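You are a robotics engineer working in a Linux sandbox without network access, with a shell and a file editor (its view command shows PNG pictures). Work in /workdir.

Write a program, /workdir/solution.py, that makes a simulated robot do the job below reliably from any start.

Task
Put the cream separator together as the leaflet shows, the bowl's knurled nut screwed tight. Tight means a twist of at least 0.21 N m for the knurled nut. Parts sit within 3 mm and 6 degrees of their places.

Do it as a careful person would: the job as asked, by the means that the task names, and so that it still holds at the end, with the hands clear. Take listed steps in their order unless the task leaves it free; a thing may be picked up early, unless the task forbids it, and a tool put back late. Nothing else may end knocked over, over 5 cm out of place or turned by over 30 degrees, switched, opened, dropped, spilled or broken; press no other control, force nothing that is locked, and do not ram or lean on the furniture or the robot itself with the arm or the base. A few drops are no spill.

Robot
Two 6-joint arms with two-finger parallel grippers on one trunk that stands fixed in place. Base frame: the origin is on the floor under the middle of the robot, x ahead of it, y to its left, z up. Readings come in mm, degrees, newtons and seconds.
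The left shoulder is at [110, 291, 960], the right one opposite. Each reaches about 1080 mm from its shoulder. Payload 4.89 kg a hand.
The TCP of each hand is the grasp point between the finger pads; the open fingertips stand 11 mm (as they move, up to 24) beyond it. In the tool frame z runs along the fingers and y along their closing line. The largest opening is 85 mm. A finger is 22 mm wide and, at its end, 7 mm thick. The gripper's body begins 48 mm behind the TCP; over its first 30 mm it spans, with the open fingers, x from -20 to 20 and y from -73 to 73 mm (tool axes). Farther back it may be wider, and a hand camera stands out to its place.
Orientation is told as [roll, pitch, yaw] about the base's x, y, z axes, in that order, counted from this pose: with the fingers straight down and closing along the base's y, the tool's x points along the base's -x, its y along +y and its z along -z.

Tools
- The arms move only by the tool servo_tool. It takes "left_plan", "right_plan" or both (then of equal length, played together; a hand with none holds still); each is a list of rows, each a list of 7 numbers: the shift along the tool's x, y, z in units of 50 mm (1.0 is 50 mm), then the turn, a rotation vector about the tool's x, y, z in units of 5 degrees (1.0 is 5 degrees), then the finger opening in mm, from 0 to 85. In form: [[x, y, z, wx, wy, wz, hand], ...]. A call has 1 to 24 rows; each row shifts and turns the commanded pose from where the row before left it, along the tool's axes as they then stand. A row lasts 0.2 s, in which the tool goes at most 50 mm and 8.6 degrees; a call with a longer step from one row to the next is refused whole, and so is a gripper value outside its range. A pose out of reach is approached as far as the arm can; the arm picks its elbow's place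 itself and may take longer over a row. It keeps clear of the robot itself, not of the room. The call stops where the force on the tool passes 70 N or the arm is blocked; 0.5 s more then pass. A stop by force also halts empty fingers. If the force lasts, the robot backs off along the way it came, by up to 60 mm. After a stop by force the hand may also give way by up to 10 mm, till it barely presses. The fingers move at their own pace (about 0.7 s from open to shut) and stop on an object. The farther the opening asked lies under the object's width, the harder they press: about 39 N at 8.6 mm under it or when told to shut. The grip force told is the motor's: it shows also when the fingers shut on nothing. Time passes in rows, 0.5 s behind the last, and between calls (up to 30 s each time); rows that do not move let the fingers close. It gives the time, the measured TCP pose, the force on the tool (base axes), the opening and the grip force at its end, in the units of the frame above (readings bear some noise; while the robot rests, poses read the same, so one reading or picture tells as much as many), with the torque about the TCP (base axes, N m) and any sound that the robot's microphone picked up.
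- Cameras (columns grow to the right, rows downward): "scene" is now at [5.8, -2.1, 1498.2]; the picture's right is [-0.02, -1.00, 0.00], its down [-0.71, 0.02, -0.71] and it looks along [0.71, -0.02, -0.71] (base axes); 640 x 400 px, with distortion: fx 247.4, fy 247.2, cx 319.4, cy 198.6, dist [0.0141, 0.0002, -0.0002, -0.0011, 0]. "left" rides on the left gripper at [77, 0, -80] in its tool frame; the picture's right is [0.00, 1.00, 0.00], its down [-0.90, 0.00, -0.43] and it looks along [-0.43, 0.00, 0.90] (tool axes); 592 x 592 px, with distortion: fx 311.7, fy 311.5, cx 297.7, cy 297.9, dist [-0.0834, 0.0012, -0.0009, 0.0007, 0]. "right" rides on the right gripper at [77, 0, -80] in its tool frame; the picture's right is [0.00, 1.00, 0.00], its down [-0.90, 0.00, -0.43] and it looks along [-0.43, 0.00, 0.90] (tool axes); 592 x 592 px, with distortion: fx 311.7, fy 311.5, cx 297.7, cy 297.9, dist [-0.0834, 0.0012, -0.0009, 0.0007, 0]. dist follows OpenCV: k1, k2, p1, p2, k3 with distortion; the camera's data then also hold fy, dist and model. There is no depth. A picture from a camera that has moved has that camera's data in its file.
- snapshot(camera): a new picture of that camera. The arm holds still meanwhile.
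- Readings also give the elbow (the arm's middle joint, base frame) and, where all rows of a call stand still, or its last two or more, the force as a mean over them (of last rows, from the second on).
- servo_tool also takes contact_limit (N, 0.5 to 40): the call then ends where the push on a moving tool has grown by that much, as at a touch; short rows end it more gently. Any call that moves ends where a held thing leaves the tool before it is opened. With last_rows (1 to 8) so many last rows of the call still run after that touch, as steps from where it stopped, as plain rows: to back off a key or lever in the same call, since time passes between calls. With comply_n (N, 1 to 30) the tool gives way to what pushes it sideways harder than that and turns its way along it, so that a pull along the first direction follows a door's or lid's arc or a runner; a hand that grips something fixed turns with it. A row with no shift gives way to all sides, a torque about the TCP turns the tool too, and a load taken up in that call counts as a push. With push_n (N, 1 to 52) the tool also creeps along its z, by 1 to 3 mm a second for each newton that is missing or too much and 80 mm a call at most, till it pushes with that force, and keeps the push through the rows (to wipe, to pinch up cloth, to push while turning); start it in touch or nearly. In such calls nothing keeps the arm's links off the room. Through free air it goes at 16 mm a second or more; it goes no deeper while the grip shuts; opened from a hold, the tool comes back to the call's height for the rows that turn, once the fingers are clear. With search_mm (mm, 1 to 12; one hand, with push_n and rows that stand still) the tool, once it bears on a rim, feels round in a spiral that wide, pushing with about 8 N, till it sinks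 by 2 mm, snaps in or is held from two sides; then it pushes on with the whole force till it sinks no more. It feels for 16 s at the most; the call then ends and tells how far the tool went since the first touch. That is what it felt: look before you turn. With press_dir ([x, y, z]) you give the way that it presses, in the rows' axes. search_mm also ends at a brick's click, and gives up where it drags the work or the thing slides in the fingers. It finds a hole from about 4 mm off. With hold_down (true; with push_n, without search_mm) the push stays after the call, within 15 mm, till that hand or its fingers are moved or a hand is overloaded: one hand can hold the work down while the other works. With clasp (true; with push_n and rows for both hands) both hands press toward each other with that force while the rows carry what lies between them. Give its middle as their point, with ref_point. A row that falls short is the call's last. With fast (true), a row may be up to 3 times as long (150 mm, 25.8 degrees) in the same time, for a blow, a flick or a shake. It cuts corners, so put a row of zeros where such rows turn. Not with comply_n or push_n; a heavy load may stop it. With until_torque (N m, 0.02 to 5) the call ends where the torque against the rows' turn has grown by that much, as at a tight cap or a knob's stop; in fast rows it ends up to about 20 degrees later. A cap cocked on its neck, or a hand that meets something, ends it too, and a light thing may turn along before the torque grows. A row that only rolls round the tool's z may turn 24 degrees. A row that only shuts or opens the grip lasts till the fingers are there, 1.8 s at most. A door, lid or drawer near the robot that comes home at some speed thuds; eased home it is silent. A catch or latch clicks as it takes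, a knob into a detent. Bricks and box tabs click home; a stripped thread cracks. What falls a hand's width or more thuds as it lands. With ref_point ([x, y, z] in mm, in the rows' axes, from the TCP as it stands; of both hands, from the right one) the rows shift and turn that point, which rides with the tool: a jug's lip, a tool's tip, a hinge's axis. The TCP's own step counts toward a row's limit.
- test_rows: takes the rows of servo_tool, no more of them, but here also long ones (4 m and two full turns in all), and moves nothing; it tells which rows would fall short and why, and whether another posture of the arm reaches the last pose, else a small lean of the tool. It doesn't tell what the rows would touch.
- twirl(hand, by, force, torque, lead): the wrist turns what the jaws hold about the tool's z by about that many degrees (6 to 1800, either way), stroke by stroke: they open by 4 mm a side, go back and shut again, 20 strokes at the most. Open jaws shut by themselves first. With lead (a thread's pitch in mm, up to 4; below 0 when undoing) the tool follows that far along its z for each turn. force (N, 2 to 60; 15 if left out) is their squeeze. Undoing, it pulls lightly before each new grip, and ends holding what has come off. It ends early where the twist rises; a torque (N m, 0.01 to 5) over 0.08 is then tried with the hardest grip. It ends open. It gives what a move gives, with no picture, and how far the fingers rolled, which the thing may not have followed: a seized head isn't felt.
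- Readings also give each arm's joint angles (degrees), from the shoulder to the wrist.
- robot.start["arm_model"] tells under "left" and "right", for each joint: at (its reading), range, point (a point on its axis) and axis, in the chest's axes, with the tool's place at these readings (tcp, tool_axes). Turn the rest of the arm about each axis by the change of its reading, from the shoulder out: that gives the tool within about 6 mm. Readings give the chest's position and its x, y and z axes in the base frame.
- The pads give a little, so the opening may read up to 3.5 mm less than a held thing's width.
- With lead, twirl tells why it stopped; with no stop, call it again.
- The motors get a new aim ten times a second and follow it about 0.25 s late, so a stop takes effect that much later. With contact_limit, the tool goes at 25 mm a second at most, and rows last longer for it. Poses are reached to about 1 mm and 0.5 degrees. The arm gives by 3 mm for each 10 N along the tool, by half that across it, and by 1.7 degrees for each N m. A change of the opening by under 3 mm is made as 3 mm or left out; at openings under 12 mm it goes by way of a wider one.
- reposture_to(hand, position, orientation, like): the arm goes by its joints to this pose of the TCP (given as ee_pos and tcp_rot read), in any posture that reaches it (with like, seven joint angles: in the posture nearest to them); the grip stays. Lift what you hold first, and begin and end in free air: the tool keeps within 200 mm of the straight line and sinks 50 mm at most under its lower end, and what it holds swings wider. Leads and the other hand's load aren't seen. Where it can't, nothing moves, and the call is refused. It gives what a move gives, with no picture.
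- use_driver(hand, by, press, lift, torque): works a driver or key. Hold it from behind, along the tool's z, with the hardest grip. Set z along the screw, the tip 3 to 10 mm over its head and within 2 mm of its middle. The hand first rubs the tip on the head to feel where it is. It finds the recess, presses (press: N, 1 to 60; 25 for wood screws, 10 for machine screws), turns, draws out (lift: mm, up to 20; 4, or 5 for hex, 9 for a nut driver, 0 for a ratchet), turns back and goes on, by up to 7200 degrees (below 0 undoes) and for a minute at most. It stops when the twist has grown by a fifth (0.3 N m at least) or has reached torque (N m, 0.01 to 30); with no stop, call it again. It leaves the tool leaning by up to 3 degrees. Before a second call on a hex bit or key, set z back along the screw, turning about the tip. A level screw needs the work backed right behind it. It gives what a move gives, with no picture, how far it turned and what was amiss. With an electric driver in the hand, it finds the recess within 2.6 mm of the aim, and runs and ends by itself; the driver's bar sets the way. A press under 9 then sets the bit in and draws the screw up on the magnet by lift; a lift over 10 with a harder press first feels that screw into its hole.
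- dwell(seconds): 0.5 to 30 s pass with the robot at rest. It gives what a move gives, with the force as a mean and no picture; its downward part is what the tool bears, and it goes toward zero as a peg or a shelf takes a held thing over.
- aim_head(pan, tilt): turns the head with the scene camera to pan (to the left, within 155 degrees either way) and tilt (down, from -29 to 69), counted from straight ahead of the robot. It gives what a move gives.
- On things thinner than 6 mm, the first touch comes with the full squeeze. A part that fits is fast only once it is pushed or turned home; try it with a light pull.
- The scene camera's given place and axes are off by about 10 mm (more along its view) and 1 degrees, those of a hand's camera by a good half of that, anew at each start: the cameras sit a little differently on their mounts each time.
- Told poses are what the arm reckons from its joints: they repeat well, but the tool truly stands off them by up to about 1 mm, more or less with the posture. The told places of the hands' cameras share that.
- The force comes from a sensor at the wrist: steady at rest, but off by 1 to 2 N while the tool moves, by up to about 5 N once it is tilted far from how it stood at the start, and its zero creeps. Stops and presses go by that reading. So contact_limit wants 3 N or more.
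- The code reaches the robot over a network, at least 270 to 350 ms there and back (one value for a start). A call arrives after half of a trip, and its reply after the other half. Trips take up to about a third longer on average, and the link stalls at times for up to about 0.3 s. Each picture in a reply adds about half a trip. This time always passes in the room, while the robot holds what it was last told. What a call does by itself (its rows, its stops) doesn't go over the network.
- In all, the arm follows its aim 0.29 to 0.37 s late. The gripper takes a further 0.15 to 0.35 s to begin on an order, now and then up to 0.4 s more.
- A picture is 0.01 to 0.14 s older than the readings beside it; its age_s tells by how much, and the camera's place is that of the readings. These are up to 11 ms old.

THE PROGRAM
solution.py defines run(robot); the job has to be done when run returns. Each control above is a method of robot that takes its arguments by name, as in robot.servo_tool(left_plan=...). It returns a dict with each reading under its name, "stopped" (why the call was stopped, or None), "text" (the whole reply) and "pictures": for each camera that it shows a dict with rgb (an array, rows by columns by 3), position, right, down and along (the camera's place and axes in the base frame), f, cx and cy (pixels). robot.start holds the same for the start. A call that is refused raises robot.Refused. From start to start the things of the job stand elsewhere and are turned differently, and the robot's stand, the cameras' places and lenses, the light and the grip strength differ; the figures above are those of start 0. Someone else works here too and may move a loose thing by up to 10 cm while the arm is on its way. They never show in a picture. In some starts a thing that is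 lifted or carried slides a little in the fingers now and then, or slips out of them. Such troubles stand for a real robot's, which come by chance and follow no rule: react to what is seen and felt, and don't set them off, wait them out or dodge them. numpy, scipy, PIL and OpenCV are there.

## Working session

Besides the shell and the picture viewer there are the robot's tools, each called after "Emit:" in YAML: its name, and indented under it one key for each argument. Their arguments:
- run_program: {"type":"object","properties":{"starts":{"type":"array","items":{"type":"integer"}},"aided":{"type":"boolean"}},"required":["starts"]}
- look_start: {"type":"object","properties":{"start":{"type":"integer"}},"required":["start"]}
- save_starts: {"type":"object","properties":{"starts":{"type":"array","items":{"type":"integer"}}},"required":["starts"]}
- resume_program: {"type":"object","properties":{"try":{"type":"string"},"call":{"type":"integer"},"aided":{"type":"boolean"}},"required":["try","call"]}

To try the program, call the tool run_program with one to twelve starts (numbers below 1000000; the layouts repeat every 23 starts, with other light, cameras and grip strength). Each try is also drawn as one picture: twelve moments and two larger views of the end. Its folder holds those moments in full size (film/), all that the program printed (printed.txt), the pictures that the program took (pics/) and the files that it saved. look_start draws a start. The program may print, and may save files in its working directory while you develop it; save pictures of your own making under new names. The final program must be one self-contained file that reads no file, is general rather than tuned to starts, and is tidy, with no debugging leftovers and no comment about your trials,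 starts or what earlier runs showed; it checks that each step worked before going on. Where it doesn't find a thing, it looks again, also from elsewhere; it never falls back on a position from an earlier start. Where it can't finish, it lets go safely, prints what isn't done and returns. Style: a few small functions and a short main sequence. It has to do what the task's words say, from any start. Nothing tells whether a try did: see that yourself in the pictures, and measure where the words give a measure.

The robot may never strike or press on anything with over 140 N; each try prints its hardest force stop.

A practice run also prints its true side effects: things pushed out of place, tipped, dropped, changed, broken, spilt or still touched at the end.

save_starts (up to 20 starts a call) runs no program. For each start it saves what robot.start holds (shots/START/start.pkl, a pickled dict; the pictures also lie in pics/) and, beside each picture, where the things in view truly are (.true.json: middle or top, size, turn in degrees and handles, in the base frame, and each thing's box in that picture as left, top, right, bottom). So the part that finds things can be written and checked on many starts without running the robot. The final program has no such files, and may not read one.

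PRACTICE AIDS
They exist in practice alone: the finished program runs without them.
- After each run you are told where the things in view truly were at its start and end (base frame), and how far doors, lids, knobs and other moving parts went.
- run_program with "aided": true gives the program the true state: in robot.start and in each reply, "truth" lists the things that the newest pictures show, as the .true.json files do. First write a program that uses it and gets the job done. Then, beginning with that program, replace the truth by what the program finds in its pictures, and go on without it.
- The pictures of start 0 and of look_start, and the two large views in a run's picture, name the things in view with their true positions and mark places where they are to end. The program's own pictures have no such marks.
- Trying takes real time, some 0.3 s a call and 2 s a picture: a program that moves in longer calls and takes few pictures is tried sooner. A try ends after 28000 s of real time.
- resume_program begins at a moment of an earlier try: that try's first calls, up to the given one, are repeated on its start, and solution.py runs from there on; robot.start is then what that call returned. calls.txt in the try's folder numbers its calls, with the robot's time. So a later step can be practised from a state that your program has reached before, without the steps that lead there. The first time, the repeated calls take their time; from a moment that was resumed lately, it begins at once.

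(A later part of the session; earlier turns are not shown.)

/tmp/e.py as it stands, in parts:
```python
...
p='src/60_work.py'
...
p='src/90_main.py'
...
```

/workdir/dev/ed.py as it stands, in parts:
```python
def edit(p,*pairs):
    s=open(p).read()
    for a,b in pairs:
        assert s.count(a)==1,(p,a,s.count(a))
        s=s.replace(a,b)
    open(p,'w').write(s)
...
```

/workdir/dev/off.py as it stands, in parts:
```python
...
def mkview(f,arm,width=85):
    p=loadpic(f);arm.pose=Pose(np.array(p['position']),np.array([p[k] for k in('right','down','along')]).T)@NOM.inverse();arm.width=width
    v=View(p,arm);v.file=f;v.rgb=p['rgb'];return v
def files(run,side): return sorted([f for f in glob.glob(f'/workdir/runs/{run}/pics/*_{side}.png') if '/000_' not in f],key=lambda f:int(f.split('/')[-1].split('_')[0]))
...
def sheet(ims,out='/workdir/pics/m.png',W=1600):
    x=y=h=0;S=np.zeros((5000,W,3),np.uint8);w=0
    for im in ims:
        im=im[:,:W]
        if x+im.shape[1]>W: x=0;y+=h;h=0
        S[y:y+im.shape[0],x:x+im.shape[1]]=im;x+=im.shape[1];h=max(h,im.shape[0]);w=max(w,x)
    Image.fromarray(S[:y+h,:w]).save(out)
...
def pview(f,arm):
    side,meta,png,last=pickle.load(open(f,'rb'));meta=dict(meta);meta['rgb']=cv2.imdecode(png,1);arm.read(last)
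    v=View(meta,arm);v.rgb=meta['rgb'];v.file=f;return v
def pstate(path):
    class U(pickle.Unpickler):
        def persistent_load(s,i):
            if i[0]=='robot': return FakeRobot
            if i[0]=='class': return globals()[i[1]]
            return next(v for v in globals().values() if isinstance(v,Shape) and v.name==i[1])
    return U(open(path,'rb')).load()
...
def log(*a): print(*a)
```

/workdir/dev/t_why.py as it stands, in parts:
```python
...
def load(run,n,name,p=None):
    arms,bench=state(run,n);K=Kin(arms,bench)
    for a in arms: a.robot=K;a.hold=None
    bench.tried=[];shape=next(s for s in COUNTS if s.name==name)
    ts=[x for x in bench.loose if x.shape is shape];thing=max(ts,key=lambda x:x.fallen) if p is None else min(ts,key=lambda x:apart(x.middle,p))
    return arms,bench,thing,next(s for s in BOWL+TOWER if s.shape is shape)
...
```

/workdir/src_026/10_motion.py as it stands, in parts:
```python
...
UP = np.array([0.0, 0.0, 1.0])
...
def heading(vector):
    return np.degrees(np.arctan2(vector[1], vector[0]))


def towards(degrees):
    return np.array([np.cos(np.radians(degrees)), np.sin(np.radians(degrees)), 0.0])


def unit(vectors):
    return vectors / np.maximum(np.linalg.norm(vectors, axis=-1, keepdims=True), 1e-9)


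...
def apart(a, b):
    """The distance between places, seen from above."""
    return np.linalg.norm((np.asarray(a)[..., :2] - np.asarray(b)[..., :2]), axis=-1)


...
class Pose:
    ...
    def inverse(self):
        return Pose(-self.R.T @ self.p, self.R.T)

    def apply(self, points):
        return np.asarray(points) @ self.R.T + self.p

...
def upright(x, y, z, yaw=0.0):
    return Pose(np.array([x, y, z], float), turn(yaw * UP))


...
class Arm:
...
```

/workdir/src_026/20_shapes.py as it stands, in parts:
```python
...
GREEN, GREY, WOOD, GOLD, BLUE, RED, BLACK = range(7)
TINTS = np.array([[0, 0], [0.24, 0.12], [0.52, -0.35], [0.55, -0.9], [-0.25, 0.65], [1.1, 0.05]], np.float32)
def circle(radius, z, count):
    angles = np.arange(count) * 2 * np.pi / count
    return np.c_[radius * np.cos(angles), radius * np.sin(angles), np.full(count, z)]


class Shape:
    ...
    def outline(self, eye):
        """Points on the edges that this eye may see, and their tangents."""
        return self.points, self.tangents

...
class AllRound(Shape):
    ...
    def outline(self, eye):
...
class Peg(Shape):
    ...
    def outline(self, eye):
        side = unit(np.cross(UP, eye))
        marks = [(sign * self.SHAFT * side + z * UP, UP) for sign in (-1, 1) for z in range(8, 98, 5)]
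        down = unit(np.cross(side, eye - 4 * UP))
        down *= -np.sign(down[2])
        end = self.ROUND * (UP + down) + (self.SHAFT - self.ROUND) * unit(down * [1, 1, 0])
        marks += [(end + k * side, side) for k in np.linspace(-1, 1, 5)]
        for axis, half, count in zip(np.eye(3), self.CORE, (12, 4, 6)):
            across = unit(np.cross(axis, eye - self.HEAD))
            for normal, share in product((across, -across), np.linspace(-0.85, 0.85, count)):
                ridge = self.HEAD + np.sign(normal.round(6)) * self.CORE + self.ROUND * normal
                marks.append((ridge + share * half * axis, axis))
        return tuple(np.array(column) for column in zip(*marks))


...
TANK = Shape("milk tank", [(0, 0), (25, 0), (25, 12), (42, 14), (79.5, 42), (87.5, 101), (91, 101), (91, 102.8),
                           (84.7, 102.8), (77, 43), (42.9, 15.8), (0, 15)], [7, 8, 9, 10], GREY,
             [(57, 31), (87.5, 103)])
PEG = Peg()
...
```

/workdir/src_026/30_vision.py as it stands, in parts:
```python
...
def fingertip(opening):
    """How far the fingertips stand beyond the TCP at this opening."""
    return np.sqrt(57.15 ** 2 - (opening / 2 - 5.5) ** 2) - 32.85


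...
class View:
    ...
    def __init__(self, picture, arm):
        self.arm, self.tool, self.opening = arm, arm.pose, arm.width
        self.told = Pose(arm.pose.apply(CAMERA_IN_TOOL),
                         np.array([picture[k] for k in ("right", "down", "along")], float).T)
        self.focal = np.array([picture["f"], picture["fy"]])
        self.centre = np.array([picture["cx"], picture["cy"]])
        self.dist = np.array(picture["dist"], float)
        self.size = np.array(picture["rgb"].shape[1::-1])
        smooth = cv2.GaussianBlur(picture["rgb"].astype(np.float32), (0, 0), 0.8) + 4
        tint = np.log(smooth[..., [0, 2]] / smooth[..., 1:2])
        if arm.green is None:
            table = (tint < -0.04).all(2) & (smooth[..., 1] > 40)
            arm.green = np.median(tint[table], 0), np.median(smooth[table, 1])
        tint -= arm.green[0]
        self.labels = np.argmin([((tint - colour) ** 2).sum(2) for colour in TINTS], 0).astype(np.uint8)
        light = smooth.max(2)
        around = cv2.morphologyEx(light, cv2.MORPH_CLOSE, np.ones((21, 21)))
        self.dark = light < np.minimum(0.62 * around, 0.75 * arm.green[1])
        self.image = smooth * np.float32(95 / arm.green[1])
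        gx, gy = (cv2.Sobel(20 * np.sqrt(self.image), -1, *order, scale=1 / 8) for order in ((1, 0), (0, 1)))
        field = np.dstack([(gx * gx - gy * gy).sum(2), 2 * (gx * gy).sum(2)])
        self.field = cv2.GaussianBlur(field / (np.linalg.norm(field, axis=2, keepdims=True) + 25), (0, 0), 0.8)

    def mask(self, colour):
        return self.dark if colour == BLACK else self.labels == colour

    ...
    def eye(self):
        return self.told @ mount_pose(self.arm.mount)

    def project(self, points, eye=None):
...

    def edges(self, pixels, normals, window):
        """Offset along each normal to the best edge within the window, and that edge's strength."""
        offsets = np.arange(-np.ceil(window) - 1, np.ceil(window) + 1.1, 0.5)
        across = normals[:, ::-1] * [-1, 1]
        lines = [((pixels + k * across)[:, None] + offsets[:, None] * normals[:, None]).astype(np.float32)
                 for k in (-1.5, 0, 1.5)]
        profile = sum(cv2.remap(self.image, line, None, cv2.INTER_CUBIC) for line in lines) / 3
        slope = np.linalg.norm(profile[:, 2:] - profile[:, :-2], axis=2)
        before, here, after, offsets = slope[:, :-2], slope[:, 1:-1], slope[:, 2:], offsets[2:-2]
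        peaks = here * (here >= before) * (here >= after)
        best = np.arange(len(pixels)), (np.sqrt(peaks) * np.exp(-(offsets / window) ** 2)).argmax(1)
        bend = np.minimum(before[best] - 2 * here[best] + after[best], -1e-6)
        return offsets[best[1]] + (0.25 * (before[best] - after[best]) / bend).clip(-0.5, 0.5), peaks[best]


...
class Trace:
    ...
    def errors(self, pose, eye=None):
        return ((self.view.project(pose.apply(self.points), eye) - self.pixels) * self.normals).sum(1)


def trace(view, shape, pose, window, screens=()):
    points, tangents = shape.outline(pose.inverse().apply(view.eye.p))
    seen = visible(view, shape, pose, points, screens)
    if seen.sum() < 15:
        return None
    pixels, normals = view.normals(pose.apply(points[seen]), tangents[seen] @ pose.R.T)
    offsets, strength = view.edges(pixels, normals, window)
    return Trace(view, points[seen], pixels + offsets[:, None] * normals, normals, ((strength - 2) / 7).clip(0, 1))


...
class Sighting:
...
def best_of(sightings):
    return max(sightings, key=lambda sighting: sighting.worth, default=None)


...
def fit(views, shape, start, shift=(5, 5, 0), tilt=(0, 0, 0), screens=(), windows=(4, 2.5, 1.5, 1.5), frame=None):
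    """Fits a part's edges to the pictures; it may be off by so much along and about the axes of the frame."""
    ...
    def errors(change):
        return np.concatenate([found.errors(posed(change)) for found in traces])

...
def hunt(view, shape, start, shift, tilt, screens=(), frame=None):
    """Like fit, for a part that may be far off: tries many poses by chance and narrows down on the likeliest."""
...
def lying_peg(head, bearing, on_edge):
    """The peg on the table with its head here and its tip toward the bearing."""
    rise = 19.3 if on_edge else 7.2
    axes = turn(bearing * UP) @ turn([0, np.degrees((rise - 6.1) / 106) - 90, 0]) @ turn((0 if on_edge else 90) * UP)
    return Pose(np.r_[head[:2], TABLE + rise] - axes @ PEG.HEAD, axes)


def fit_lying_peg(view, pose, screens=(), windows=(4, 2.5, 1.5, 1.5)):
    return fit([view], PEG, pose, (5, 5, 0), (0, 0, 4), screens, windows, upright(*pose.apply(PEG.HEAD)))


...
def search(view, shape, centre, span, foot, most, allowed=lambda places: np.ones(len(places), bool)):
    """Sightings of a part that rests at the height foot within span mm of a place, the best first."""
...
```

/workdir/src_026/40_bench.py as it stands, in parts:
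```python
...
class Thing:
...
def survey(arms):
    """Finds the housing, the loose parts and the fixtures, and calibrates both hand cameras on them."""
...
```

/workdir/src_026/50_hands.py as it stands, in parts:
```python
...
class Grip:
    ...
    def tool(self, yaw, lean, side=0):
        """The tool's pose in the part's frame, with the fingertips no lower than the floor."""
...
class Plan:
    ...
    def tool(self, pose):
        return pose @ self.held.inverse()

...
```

View /workdir/pics/m.png

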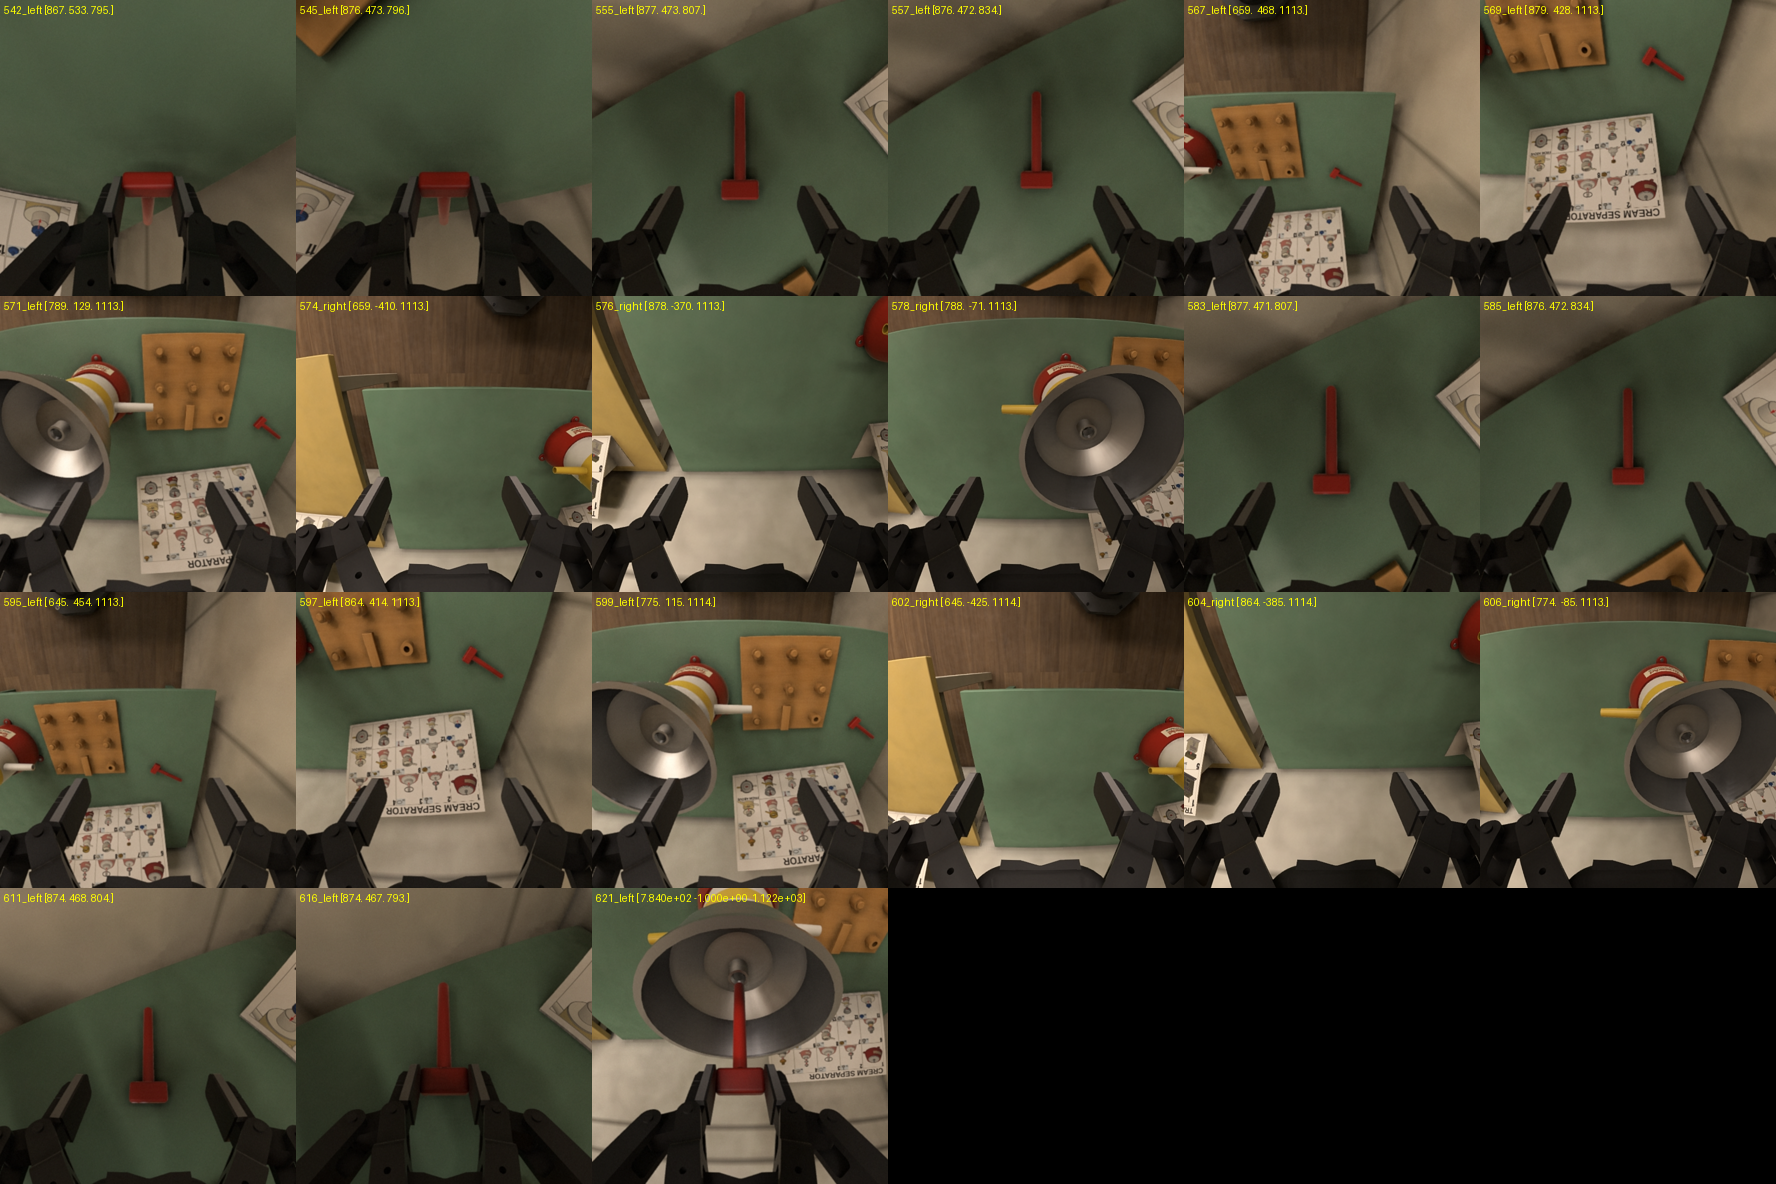

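```bash
cd /workdir && cat dev/t_sur.py dev/off.py; sed -n 238,300p src/30_vision.py; ls runs/026_start44/pics | grep png | head -24 | tr '\n' ' '
```

```text
from off import *
import io,contextlib
def replay(run):
    F=sorted(glob.glob(f'/workdir/runs/{run}/v*.pkl'));arms=[Arm(FakeRobot,s) for s in('left','right')];it=iter(F);M=[]
    old=pstate(sorted(glob.glob(f'/workdir/runs/{run}/state_*'))[0]);import off;G=vars(off);cal=G['calibrate']
    G['view_from']=lambda arm,pose: pview(next(it),arm);G['park']=lambda *a:None;Arm.roam=lambda *a:None
    def c(arm,s): r=cal(arm,s);M.append(arm.mount.copy());return r
    G['calibrate']=c;buf=io.StringIO()
    with contextlib.redirect_stdout(buf): bench=survey(arms)
    G['calibrate']=cal
    T=truth(int(run.split('start')[1]));err=[min(apart(t.middle,c) for c in T[t.shape.name]) for t in bench.loose if t.shape.name in T and t.shape is not PEG]
    pipes=re.findall(r'pipe.* ([\d.]+)\n',buf.getvalue())
    print(run[9:],len(bench.loose),'H',bench.housing.pose.p[:2].round(1),'err %.1f %.1f'%(np.mean(err),max(err)),'| 1st-2nd',[np.abs(M[i]-M[i+2]).reshape(2,3).max(1).round(1).tolist() for i in (0,1)],'| vs old',[np.abs(a.mount-o.mount).reshape(2,3).max(1).round(1).tolist() for a,o in zip(arms,old[0])],pipes,flush=True)
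for r in sys.argv[1:]: replay(r)
import sys,glob,json,re,time,pickle,os
import numpy as np
from PIL import Image
np.set_printoptions(precision=2,suppress=True,linewidth=200)
for f in sorted(glob.glob('/workdir/src/*.py')): exec(compile(open(f).read(),f,'exec'))
class FakeRobot:
    start={s+k:v for s in('left','right') for k,v in{'_tcp_rot':[0,0,0],'_ee_pos':[500,0,1000],'_force':[0,0,0],'_moment':[0,0,0],'_grip_width':85}.items()}
NOM=Pose(CAMERA_IN_TOOL,np.array([[0,1,0],[-.9026,0,-.4305],[-.4305,0,.9026]]).T)
def loadpic(f):
    p=json.load(open(f[:-4]+'.json'));p['rgb']=np.array(Image.open(f).convert('RGB'));return p
def mkview(f,arm,width=85):
    p=loadpic(f);arm.pose=Pose(np.array(p['position']),np.array([p[k] for k in('right','down','along')]).T)@NOM.inverse();arm.width=width
    v=View(p,arm);v.file=f;v.rgb=p['rgb'];return v
def files(run,side): return sorted([f for f in glob.glob(f'/workdir/runs/{run}/pics/*_{side}.png') if '/000_' not in f],key=lambda f:int(f.split('/')[-1].split('_')[0]))
def truth(s):
    T={}
    for t in json.load(open(f'/workdir/shots/{s%23}/pics/000_scene.true.json'))['things']:
        c=np.array(t['centre']);a=t['yaw']
        if 'spout' in t['name']: c=c-40*towards(a+(180 if 'skim' in t['name'] else 0))
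        T.setdefault(t['name'],[]).append(c)
    return T
def overlay(v,items,sc=2,pad=14):
    im=cv2.resize(v.rgb,None,fx=sc,fy=sc,interpolation=cv2.INTER_CUBIC);im=(255*(im/255)**.7).astype(np.uint8);U=[]
    for sh,pose in items:
        P=sh.points[visible(v,sh,pose,sh.points)];uv=v.project(pose.apply(P));U.append(v.project(pose.apply(sh.points)))
        for u in uv: cv2.circle(im,tuple(int(x) for x in((u+.5)*sc-.5).round()),1,(0,255,255),-1)
    U=np.vstack(U);a=np.clip(U.min(0)-pad,0,560).astype(int)*sc;b=np.clip(U.max(0)+pad,30,592).astype(int)*sc
    return im[a[1]:b[1],a[0]:b[0]][::-1,::-1]
def sheet(ims,out='/workdir/pics/m.png',W=1600):
    x=y=h=0;S=np.zeros((5000,W,3),np.uint8);w=0
    for im in ims:
        im=im[:,:W]
        if x+im.shape[1]>W: x=0;y+=h;h=0
        S[y:y+im.shape[0],x:x+im.shape[1]]=im;x+=im.shape[1];h=max(h,im.shape[0]);w=max(w,x)
    Image.fromarray(S[:y+h,:w]).save(out)
def views007(st,side):
    offs=np.array([[float(x) for x in m.split()] for m in re.findall(r'\[([^\]]*)\]',open(f'/workdir/runs/007_start{st}/printed.txt').read().strip().split('\n')[2])])
    arm=Arm(FakeRobot,side);V=[mkview(f,arm) for f in files(f'007_start{st}',side)[:7]]
    for v,o in zip(V,offs[:7] if side=='left' else offs[8:]): d=v.tool.R@(CAMERA_IN_TOOL-o);v.told=v.told.shifted(d);v.tool=v.tool.shifted(d)
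    return arm,V
def pview(f,arm):
    side,meta,png,last=pickle.load(open(f,'rb'));meta=dict(meta);meta['rgb']=cv2.imdecode(png,1);arm.read(last)
    v=View(meta,arm);v.rgb=meta['rgb'];v.file=f;return v
def pstate(path):
    class U(pickle.Unpickler):
        def persistent_load(s,i):
            if i[0]=='robot': return FakeRobot
            if i[0]=='class': return globals()[i[1]]
            return next(v for v in globals().values() if isinstance(v,Shape) and v.name==i[1])
    return U(open(path,'rb')).load()
def pviews(run,arms,lo=0,hi=9999):
    out=[]
    for f in sorted(glob.glob(f'/workdir/runs/{run}/v*.pkl')):
        if lo<=int(f[-8:-4])<=hi:
            side=pickle.load(open(f,'rb'))[0];out.append(pview(f,arms[side=='right']))
    return out
def log(*a): print(*a)
def lying_peg(head, bearing, on_edge):
    """The peg on the table with its head here and its tip toward the bearing."""
    rise = 19.3 if on_edge else 7.2
    axes = turn(bearing * UP) @ turn([0, np.degrees((rise - 6.1) / 106) - 90, 0]) @ turn((0 if on_edge else 90) * UP)
    return Pose(np.r_[head[:2], TABLE + rise] - axes @ PEG.HEAD, axes)


def fit_lying_peg(view, pose, screens=(), windows=(4, 2.5, 1.5, 1.5)):
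    return fit([view], PEG, pose, (5, 5, 0), (0, 0, 4), screens, windows, upright(*pose.apply(PEG.HEAD)))


def search_peg(view, centre, span, allowed):
    """Sightings of the lying peg: a red bar with a wide end and nothing red beside it."""
    red = view.mask(RED)
    heads = view.on_plane(np.r_[np.argwhere(red[::2, ::2])[:, ::-1] * 2, [view.centre]], TABLE + 12)
    heads = heads[np.unique(np.round(heads / 3), axis=0, return_index=True)[1]]
    heads = heads[(np.linalg.norm(heads[:, :2] - centre[:2], axis=1) < 1.4 * span + 110) & allowed(heads)]
    if not len(heads):
        return []
    inside = [(x, 0, -6) for x in range(14, 108, 10)] + [(0, y, 0) for y in (-6, 0, 6)]
    outside = [(x, y, -8) for x in range(30, 110, 15) for y in (-13, 13)] + [(122, 0, -8), (-20, 0, -5)]
    bearings = np.arange(0, 360, 3)

    def share(marks, bearing):
        return view.at(red, view.project(heads[:, None] + np.array(marks) @ turn(bearing * UP).T)).mean(1)

    scores = np.array([share(inside, bearing) - share(outside, bearing) for bearing in bearings])
    row, column = np.unravel_index(scores.argmax(), scores.shape)
    if scores.max() < 0.45:
        return []
    ends = (heads[column], bearings[row]), (heads[column] + 100 * towards(bearings[row]), bearings[row] + 180)
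    seen = [fit_lying_peg(view, lying_peg(head + slide * towards(bearing), bearing, on_edge), (), (6, 4, 2.5, 1.5))
            for (head, bearing), slide, on_edge in product(ends, (-7, 0, 7), (False, True))]
    return sorted(seen, key=lambda sighting: -sighting.worth)[:2]


def search(view, shape, centre, span, foot, most, allowed=lambda places: np.ones(len(places), bool)):
    """Sightings of a part that rests at the height foot within span mm of a place, the best first."""
    if shape is PEG:
        return search_peg(view, centre, span, allowed)
    step = max(2 * (view.eye.p[2] - foot - shape.height / 2) / view.focal[0], 1.0)
    offsets = np.arange(-span, span + step, step)
    places = np.stack(np.meshgrid(centre[0] + offsets, centre[1] + offsets, [foot]), -1).reshape(-1, 3)
    near = np.pad(cv2.dilate(view.mask(shape.colour).astype(np.uint8), np.ones((3, 3)))[1:-1, 1:-1], 1)
    for patches, share in ((shape.patches[:12:6], 0.4), (shape.patches[::2], 0.5)):
        shares = in_chunks(lambda some: view.at(near, view.project(some[:, None] + patches)).mean(1), places)
        places = places[shares > share]
    places = places[view.shows(places + shape.height * UP) & allowed(places)]
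    if not len(places):
        return []
    scores = in_chunks(lambda some: edge_scores(view, shape, some), places)
    sightings = []
    while len(sightings) < most and scores.max() > 0.1:
        best = places[scores.argmax()]
        sightings.append(fit([view], shape, upright(*best), (5, 5, 1)))
        scores[np.linalg.norm(places - best, axis=1) < 0.7 * shape.radius] = 0
    return sorted(sightings, key=lambda sighting: -sighting.worth)


def attitudes(count):
    """Attitudes whose z axes are spread evenly all round, and whose x axes are level."""
    tilts = np.degrees(np.arccos(np.linspace(1, -1, count)))
    return [turn(137.5 * i * UP) @ turn([tilt, 0, 0]) for i, tilt in enumerate(tilts)]
000_left.png 000_right.png 000_scene.png 004_left.png 006_left.png 009_left.png 011_left.png 014_left.png 016_left.png 019_left.png 022_left.png 028_right.png 030_right.png 033_right.png 035_right.png 038_right.png 040_right.png 043_right.png 050_left.png 056_left.png 060_left.png 069_left.png 074_left.png 083_left.png 
```

```bash
cd /workdir/dev && cat >> off.py <<'EOF'
def fsurvey(run):
    """arms, bench of a final-build run, from its own pictures (cached)."""
    import io,contextlib
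    G=globals();cache=f'/tmp/fs_{run}.pkl'
    if not os.path.exists(cache):
        F=iter(sorted(files(run,'left')+files(run,'right'),key=lambda f:int(f.split('/')[-1].split('_')[0])));arms=[Arm(FakeRobot,s) for s in('left','right')]
        keep=G['view_from'],G['park'],Arm.roam
        G['view_from']=lambda arm,pose: mkview(next(F),arm);G['park']=lambda *a:None;Arm.roam=lambda *a:None
        with contextlib.redirect_stdout(io.StringIO()): bench=survey(arms)
        G['view_from'],G['park'],Arm.roam=keep
        class P(pickle.Pickler):
            def persistent_id(s,o):
                if o is FakeRobot: return ('robot',)
                if isinstance(o,Shape): return ('shape',o.name)
        with open(cache,'wb') as f: P(f).dump((arms,bench))
    return pstate(cache)
def fview(run,n,arms,width=85):
    f=glob.glob(f'/workdir/runs/{run}/pics/{n:03d}_*.png')[0];return mkview(f,arms['right' in f],width)
EOF
cat > t_peg44.py <<'EOF'
from off import *
run='026_start44';arms,bench=fsurvey(run);print([a.mount for a in arms],bench.housing.pose.p)
ims=[]
for n in (555,557,583,585,611):
    v=fview(run,n,arms);S=search(v,PEG,np.array([905,520,745.]),15,745,1)
    b=heading(S[0].pose.R[:,2])+180;h=S[0].pose.apply(PEG.HEAD)
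    print(n,'search',[(abs(s.pose.R[2,0])>.5,s.pose.apply(PEG.HEAD).round(1),round(s.match,2),round(s.colour,2),round(s.share,2),round(s.worth,2)) for s in S])
    for e in (False,True):
        s=best_of(fit_lying_peg(v,lying_peg(h+d*towards(b),b,e)) for d in (-6,0,6));print('   edge',e,s.pose.apply(PEG.HEAD).round(1),round(s.match,2),round(s.colour,2),round(s.share,2),round(s.worth,2))
        P=PEG.outline(s.pose.inverse().apply(v.eye.p))[0];im=cv2.resize((255*(v.rgb/255)**.6).astype(np.uint8),None,fx=2,fy=2,interpolation=cv2.INTER_CUBIC)
        for u in v.project(s.pose.apply(P)): cv2.circle(im,tuple(int(x) for x in((u+.5)*2-.5).round()),1,(0,255,255),-1)
        ims.append(im[340:860,500:700])
    m=np.dstack([v.mask(RED)*255]*3).astype(np.uint8);ims.append(cv2.resize(m,None,fx=2,fy=2)[340:860,500:700])
sheet(ims,W=1800)
EOF
python3 t_peg44.py
```

```text
[array([ 0.23, -2.67,  3.13,  0.08,  0.33,  0.12]), array([-0.52, -0.09, -1.04,  0.17, -0.16,  0.39])] [800.28  -0.59 740.  ]
555 search [(np.True_, array([879.8, 478.4, 759.3]), np.float64(0.61), np.float64(0.68), np.float64(1.0), np.float64(0.59)), (np.False_, array([879.1, 478.1, 747.2]), np.float64(0.56), np.float64(0.72), np.float64(1.0), np.float64(0.56))]
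   edge False [879.5 477.9 747.2] 0.54 0.72 1.0 0.54
   edge True [880.  478.3 759.3] 0.63 0.65 1.0 0.59
557 search [(np.False_, array([878.8, 478.2, 747.2]), np.float64(0.55), np.float64(0.78), np.float64(1.0), np.float64(0.55)), (np.True_, array([925.6, 554.7, 759.3]), np.float64(0.46), np.float64(0.78), np.float64(1.0), np.float64(0.46))]
   edge False [879.5 477.8 747.2] 0.58 0.82 1.0 0.58
   edge True [879.7 478.5 759.3] 0.65 0.72 1.0 0.65
583 search [(np.True_, array([880.1, 478.7, 759.3]), np.float64(0.62), np.float64(0.7), np.float64(1.0), np.float64(0.62)), (np.True_, array([877.1, 473.7, 759.3]), np.float64(0.53), np.float64(0.72), np.float64(1.0), np.float64(0.53))]
   edge False [879.8 478.1 747.2] 0.58 0.8 1.0 0.58
   edge True [880.1 478.8 759.3] 0.66 0.7 1.0 0.66
585 search [(np.False_, array([879.6, 478.5, 747.2]), np.float64(0.68), np.float64(0.72), np.float64(1.0), np.float64(0.68)), (np.True_, array([880.1, 478.6, 759.3]), np.float64(0.67), np.float64(0.68), np.float64(0.96), np.float64(0.65))]
   edge False [879.6 478.4 747.2] 0.7 0.72 1.0 0.7
   edge True [880.2 478.5 759.3] 0.68 0.65 1.0 0.64
611 search [(np.False_, array([879.6, 478. , 747.2]), np.float64(0.64), np.float64(0.7), np.float64(1.0), np.float64(0.64)), (np.False_, array([877.9, 475. , 747.2]), np.float64(0.44), np.float64(0.8), np.float64(1.0), np.float64(0.44))]
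   edge False [879.7 478.  747.2] 0.64 0.68 1.0 0.62
   edge True [880.5 479.3 759.3] 0.54 0.68 1.0 0.52
```

View /workdir/pics/m.png

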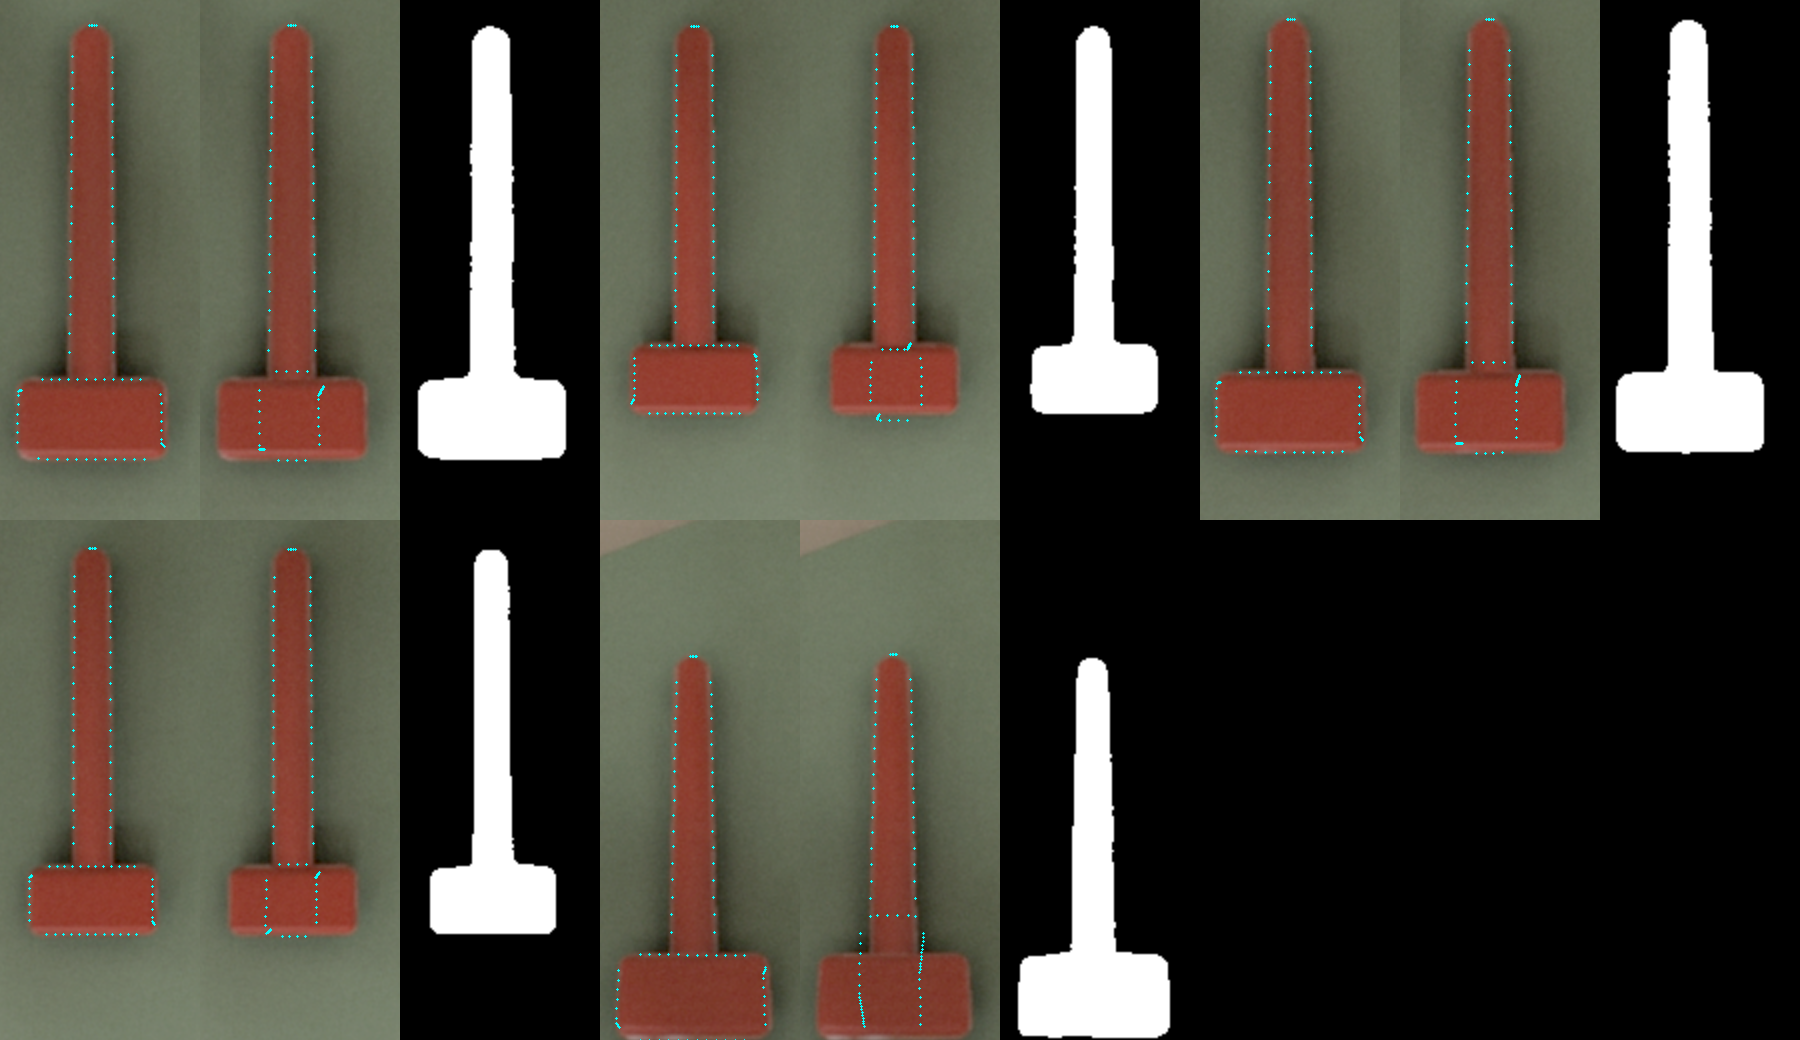

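```bash
cd /workdir/dev && python3 - <<'EOF'
from ed import *
edit('../src/30_vision.py',
("""        self.image = smooth * np.float32(95 / arm.green[1])
""","""        self.image = smooth * np.float32(95 / arm.green[1])
        self.redness = self.image[..., 0] * np.float32(np.exp(-arm.green[0][0] - TINTS[GREY, 0])) - self.image[..., 1]
"""),
("""    def edges(self, pixels, normals, window):
""","""    def edges(self, image, pixels, normals, window):
"""),
("""        profile = sum(cv2.remap(self.image, line, None, cv2.INTER_CUBIC) for line in lines) / 3
""","""        profile = np.atleast_3d(sum(cv2.remap(image, line, None, cv2.INTER_CUBIC) for line in lines) / 3)
"""),
("view.edges(pixels, normals, window)","view.edges(view.redness if shape is PEG and RN else view.image, pixels, normals, window)"),
)
edit('../src/20_shapes.py',
("""        for axis, half, count in zip(np.eye(3), self.CORE, (12, 4, 6)):
            across = unit(np.cross(axis, eye - self.HEAD))
""","""        for axis, half in zip(np.eye(3), self.CORE):
            across = np.cross(axis, unit(eye - self.HEAD))
            across, count = unit(across), int(half * np.linalg.norm(across))
"""))
EOF
cat > t_pegin.py <<'EOF'
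from off import *
import off
ims=[]
def pegviews(run):
    if os.path.exists(f'/workdir/runs/{run}/log.txt'):
        arms,bench=pstate(sorted(glob.glob(f'/workdir/runs/{run}/state_*'))[0])[:2];F=sorted(glob.glob(f'/workdir/runs/{run}/v*.pkl'))[-12:];V=[pview(f,arms[pickle.load(open(f,'rb'))[0]=='right']) for f in F]
    else:
        arms,bench=fsurvey(run);F=sorted(files(run,'left')+files(run,'right'),key=lambda f:int(f.split('/')[-1].split('_')[0]))[-12:];V=[mkview(f,arms['_right' in f],37) for f in F]
    h=bench.housing.pose.p
    return bench,[v for v in V if apart(v.tool.p,h)<40 and v.tool.p[2]>1090 and v.tool.R[0,2]>0.4]
for run in sys.argv[1:]:
    bench,V=pegviews(run);h=bench.housing.pose.p
    if len(V)<2: continue
    pre,post=V[0],V[-1];post.opening=85;out=[]
    tank=[fit([v],TANK,upright(*h[:2],951),(2,2,0)).pose.p for v in (pre,post)]
    for off.RN in (False,True):
        head=pre.tool.apply((fingertip(37.4)-8)*UP);start=upright(*(head-110*UP),90)
        s=hunt(pre,PEG,start,(4,0.3,6),(0.5,12,0.5),frame=pre.tool@upright(0,0,fingertip(37.4)-8))
        s=fit([pre],PEG,s.pose,(2,0.3,2),(0.5,3,0.5),frame=pre.tool@upright(0,0,fingertip(37.4)-8))
        t=trace(pre,PEG,s.pose,1.5);e=t.errors(s.pose);rad=np.sign(((pre.project(s.pose.apply(t.points))-pre.project(s.pose.apply(t.points*[0,0,1])))*t.normals).sum(1))
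        shaft=(t.points[:,2]>6)&(t.points[:,2]<99)
        g=best_of(fit([post],PEG,upright(*tank[1][:2],967+z,90),(1,1,3),(2,2,3),[Thing(TANK,upright(*tank[1]))]) for z in (0,3))
        out.append(f"tip {(s.pose.p-tank[0]).round(1)} lean {(s.pose.R[:2,2]*57).round(1)} m{s.match:.2f} w{np.median(-e[shaft]*rad[shaft]):.1f} post {(g.pose.apply(60*UP)-tank[1]-76*UP).round(1)} m{g.match:.2f}")
        im=cv2.resize((255*(pre.rgb/255)**.7).astype(np.uint8),None,fx=4,fy=4,interpolation=cv2.INTER_CUBIC)
        for u in pre.project(s.pose.apply(PEG.outline(s.pose.inverse().apply(pre.eye.p))[0])): cv2.circle(im,tuple(int(x) for x in((u+.5)*4-.5).round()),1,(0,255,255),-1)
        c=(pre.project(s.pose.p)*4).astype(int);ims.append(im[max(c[1]-90,0):c[1]+110,c[0]-90:c[0]+90])
    print(run[-2:],len(V),'tank moved',(tank[1]-tank[0])[:2].round(1),'|',' || '.join(out),flush=True)
sheet(ims,W=1800)
EOF
python3 t_pegin.py 025_start{23,24,25,27,28,29,30,31,33,34} 026_start{35,36,37,38,39,40,41,42,43,44} 2>&1 | tail -30
```

```text
Still running in the background as job /tmp/bash_jobs.1000/90fe4804909b (pid 3652).
```

View /workdir/pics/m.png

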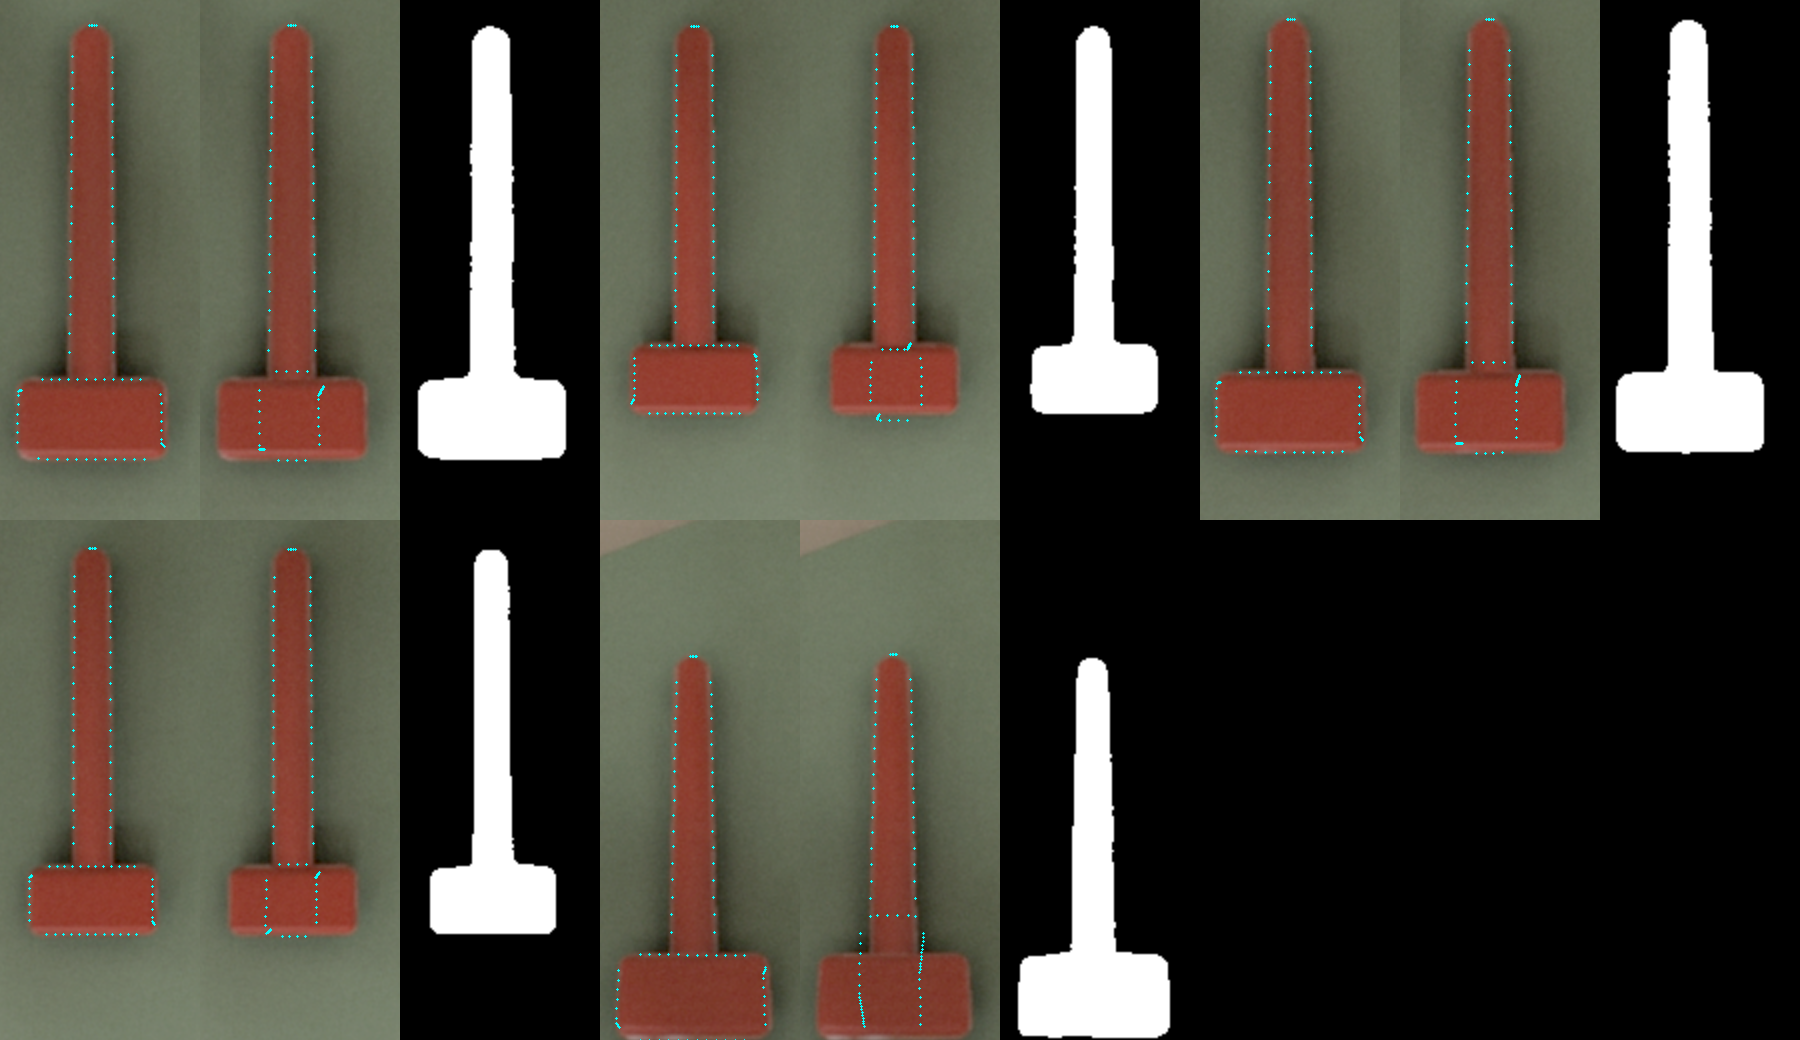

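```bash
cat /tmp/bash_jobs.1000/90fe4804909b/stdout
```

```text
23 2 tank moved [-0.2 -0.1] | tip [-7.4 -0.  47.8] lean [ 2.1 -0.1] m0.77 w-0.4 post [ 0.3 -0.3 -0.2] m0.69 || tip [ 6.7 -0.1 48.5] lean [-4.8 -0.1] m0.74 w0.1 post [ 0.8 -0.3 -0.4] m0.66
24 2 tank moved [-0.   0.1] | tip [ 0.7 -0.6 47.9] lean [-0.5 -0. ] m0.97 w0.1 post [ 0.1 -0.4 -0.8] m0.67 || tip [ 1.3 -0.7 47.8] lean [-1.5  0. ] m0.84 w-0.1 post [ 0.7 -0.5 -1. ] m0.72
25 2 tank moved [ 0.8 -0. ] | tip [-7.3 -1.  48.9] lean [1.8 0.4] m0.83 w-0.3 post [ 0.1  0.1 -0. ] m0.71 || tip [ 0.4 -0.9 49. ] lean [-2.7  0.3] m0.96 w-0.2 post [ 0.9  0.  -0.4] m0.67
27 2 tank moved [ 0.2 -0.4] | tip [-6.8 -0.7 48.5] lean [ 2.7 -0.1] m0.82 w-0.4 post [ 0.2 -0.3 -0.5] m0.72 || tip [ 0.5 -0.8 49.2] lean [-1.6 -0.1] m0.80 w-0.2 post [ 0.5 -0.3 -0.7] m0.70
28 2 tank moved [-0.7  0. ] | tip [ 0.3  0.8 47.9] lean [ 1.9 -0.3] m0.86 w0.1 post [-0.6  0.   0.3] m0.71 || tip [ 0.2  0.7 48.2] lean [ 2.2 -0.3] m0.92 w-0.0 post [ 0.8 -0.1 -1.1] m0.68
29 2 tank moved [ 0.8 -0.3] | tip [-5.6  1.5 47.9] lean [ 1.7 -0.2] m0.85 w-0.2 post [ 0.6 -0.1 -0.1] m0.71 || tip [ 0.7  1.3 47.9] lean [-1.9 -0.1] m0.86 w-0.1 post [ 0.8 -0.2 -0.2] m0.71
30 3 tank moved [ 0.1 -0.5] | tip [ 8.6  0.1 48.8] lean [-5.2  0.1] m0.96 w-0.0 post [ 0.6  0.3 -0.5] m0.73 || tip [ 8.   0.1 49.5] lean [-5.7  0.1] m0.74 w-0.4 post [ 1.1  0.2 -0.8] m0.71
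31 2 tank moved [0.9 0.4] | tip [-0.1 -0.4 48.6] lean [ 0.7 -0.2] m0.97 w0.3 post [ 0.3 -0.1 -0.6] m0.74 || tip [-1.4 -0.5 49.8] lean [ 3.5 -0.2] m0.92 w0.2 post [ 1.  -0.3 -0.9] m0.67
33 2 tank moved [ 0.5 -0.4] | tip [-6.4  0.4 48. ] lean [ 1.3 -0.3] m0.77 w-0.4 post [ 0.8 -0.2 -0.7] m0.72 || tip [ 0.8  0.3 48.4] lean [-2.1 -0.4] m0.83 w-0.3 post [ 1.1 -0.4 -0.9] m0.70
34 2 tank moved [0. 0.] | tip [-6.9 -0.6 49.4] lean [2.6 0.2] m0.79 w-0.3 post [ 0.6  0.1 -0.5] m0.69 || tip [ 5.9 -0.6 50.7] lean [-4.9  0.1] m0.80 w-0.0 post [ 0.2  0.  -0. ] m0.69
35 2 tank moved [0.1 0.1] | tip [-5.7 -1.6 48.6] lean [0.2 0.5] m0.98 w-0.2 post [-0.1  0.2 -0.1] m0.76 || tip [-1.4 -1.6 49.6] lean [-1.6  0.4] m0.81 w-0.2 post [ 0.4  0.1 -0.3] m0.72
36 2 tank moved [-0.2 -0. ] | tip [-3.4  0.1 46.1] lean [-0.4 -0.1] m0.86 w-0.2 post [-4.8 -0.2  1.8] m0.70 || tip [-0.8  0.  43.6] lean [ 1.5 -0.2] m0.94 w0.0 post [-3.2 -0.3 -0.2] m0.77
37 2 tank moved [ 3.3 -0.2] | tip [-1.2 -2.8 48.2] lean [0.2 1. ] m0.77 w-0.3 post [-0.  -0.1  0.2] m0.92 || tip [11.1 -3.  49.2] lean [-6.   1.2] m0.87 w0.1 post [ 0.6 -0.  -0.3] m0.86
38 2 tank moved [0.4 0.2] | tip [-0.8 -0.2 48.3] lean [-1.4  0.2] m0.95 w-0.1 post [ 0.9 -0.  -0.3] m0.71 || tip [-1.3 -0.4 48.8] lean [1.  0.1] m0.88 w-0.3 post [ 1.4 -0.1 -0.6] m0.60
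39 2 tank moved [0.  0.1] | tip [-6.5 -0.9 49.7] lean [2.6 0. ] m0.79 w-0.4 post [ 0.2 -0.  -0.1] m0.77 || tip [ 2.1 -1.1 49.7] lean [-2.5  0.1] m0.96 w-0.1 post [ 0.6 -0.  -0.3] m0.70
40 2 tank moved [-0.3 -0.1] | tip [-7.2 -0.1 48.5] lean [1.3 0.1] m0.79 w-0.6 post [ 1.1 -0.1 -0.4] m0.72 || tip [-2.9 -0.4 50.3] lean [3.7 0.1] m0.89 w0.1 post [ 1.7 -0.2 -0.8] m0.71
41 2 tank moved [ 2.5 -0.7] | tip [ 7.7  0.1 49. ] lean [-5.1  0.5] m0.97 w0.1 post [ 0.2 -0.2 -0.1] m0.78 || tip [ 5.7  0.4 48.4] lean [-4.2  0.2] m0.82 w-0.2 post [ 0.8 -0.3 -0.5] m0.72
42 2 tank moved [2.4 0.1] | tip [-2.4  0.8 48.9] lean [1.6 0. ] m0.91 w-0.1 post [ 0.3 -0.  -0.1] m0.75 || tip [ 1.8  0.5 49.1] lean [0.2 0.1] m0.95 w0.1 post [ 0.9 -0.2 -0.5] m0.69
43 2 tank moved [-0.2 -0. ] | tip [-6.9 -0.9 47.4] lean [ 1.2 -0.1] m0.83 w-0.3 post [ 0.1 -0.1 -0.3] m0.75 || tip [ 0.4 -1.  47.7] lean [-2.9 -0.1] m0.98 w-0.2 post [ 0.8 -0.1 -0.7] m0.72
44 2 tank moved [-0.7  0.6] | tip [ 0.8  1.  48.8] lean [-0.3  0.1] m0.90 w0.0 post [ 0.   0.2 -0.2] m0.70 || tip [ 1.4  0.7 48.3] lean [0.8 0.2] m0.88 w-0.2 post [ 0.3  0.1 -0.5] m0.64
```

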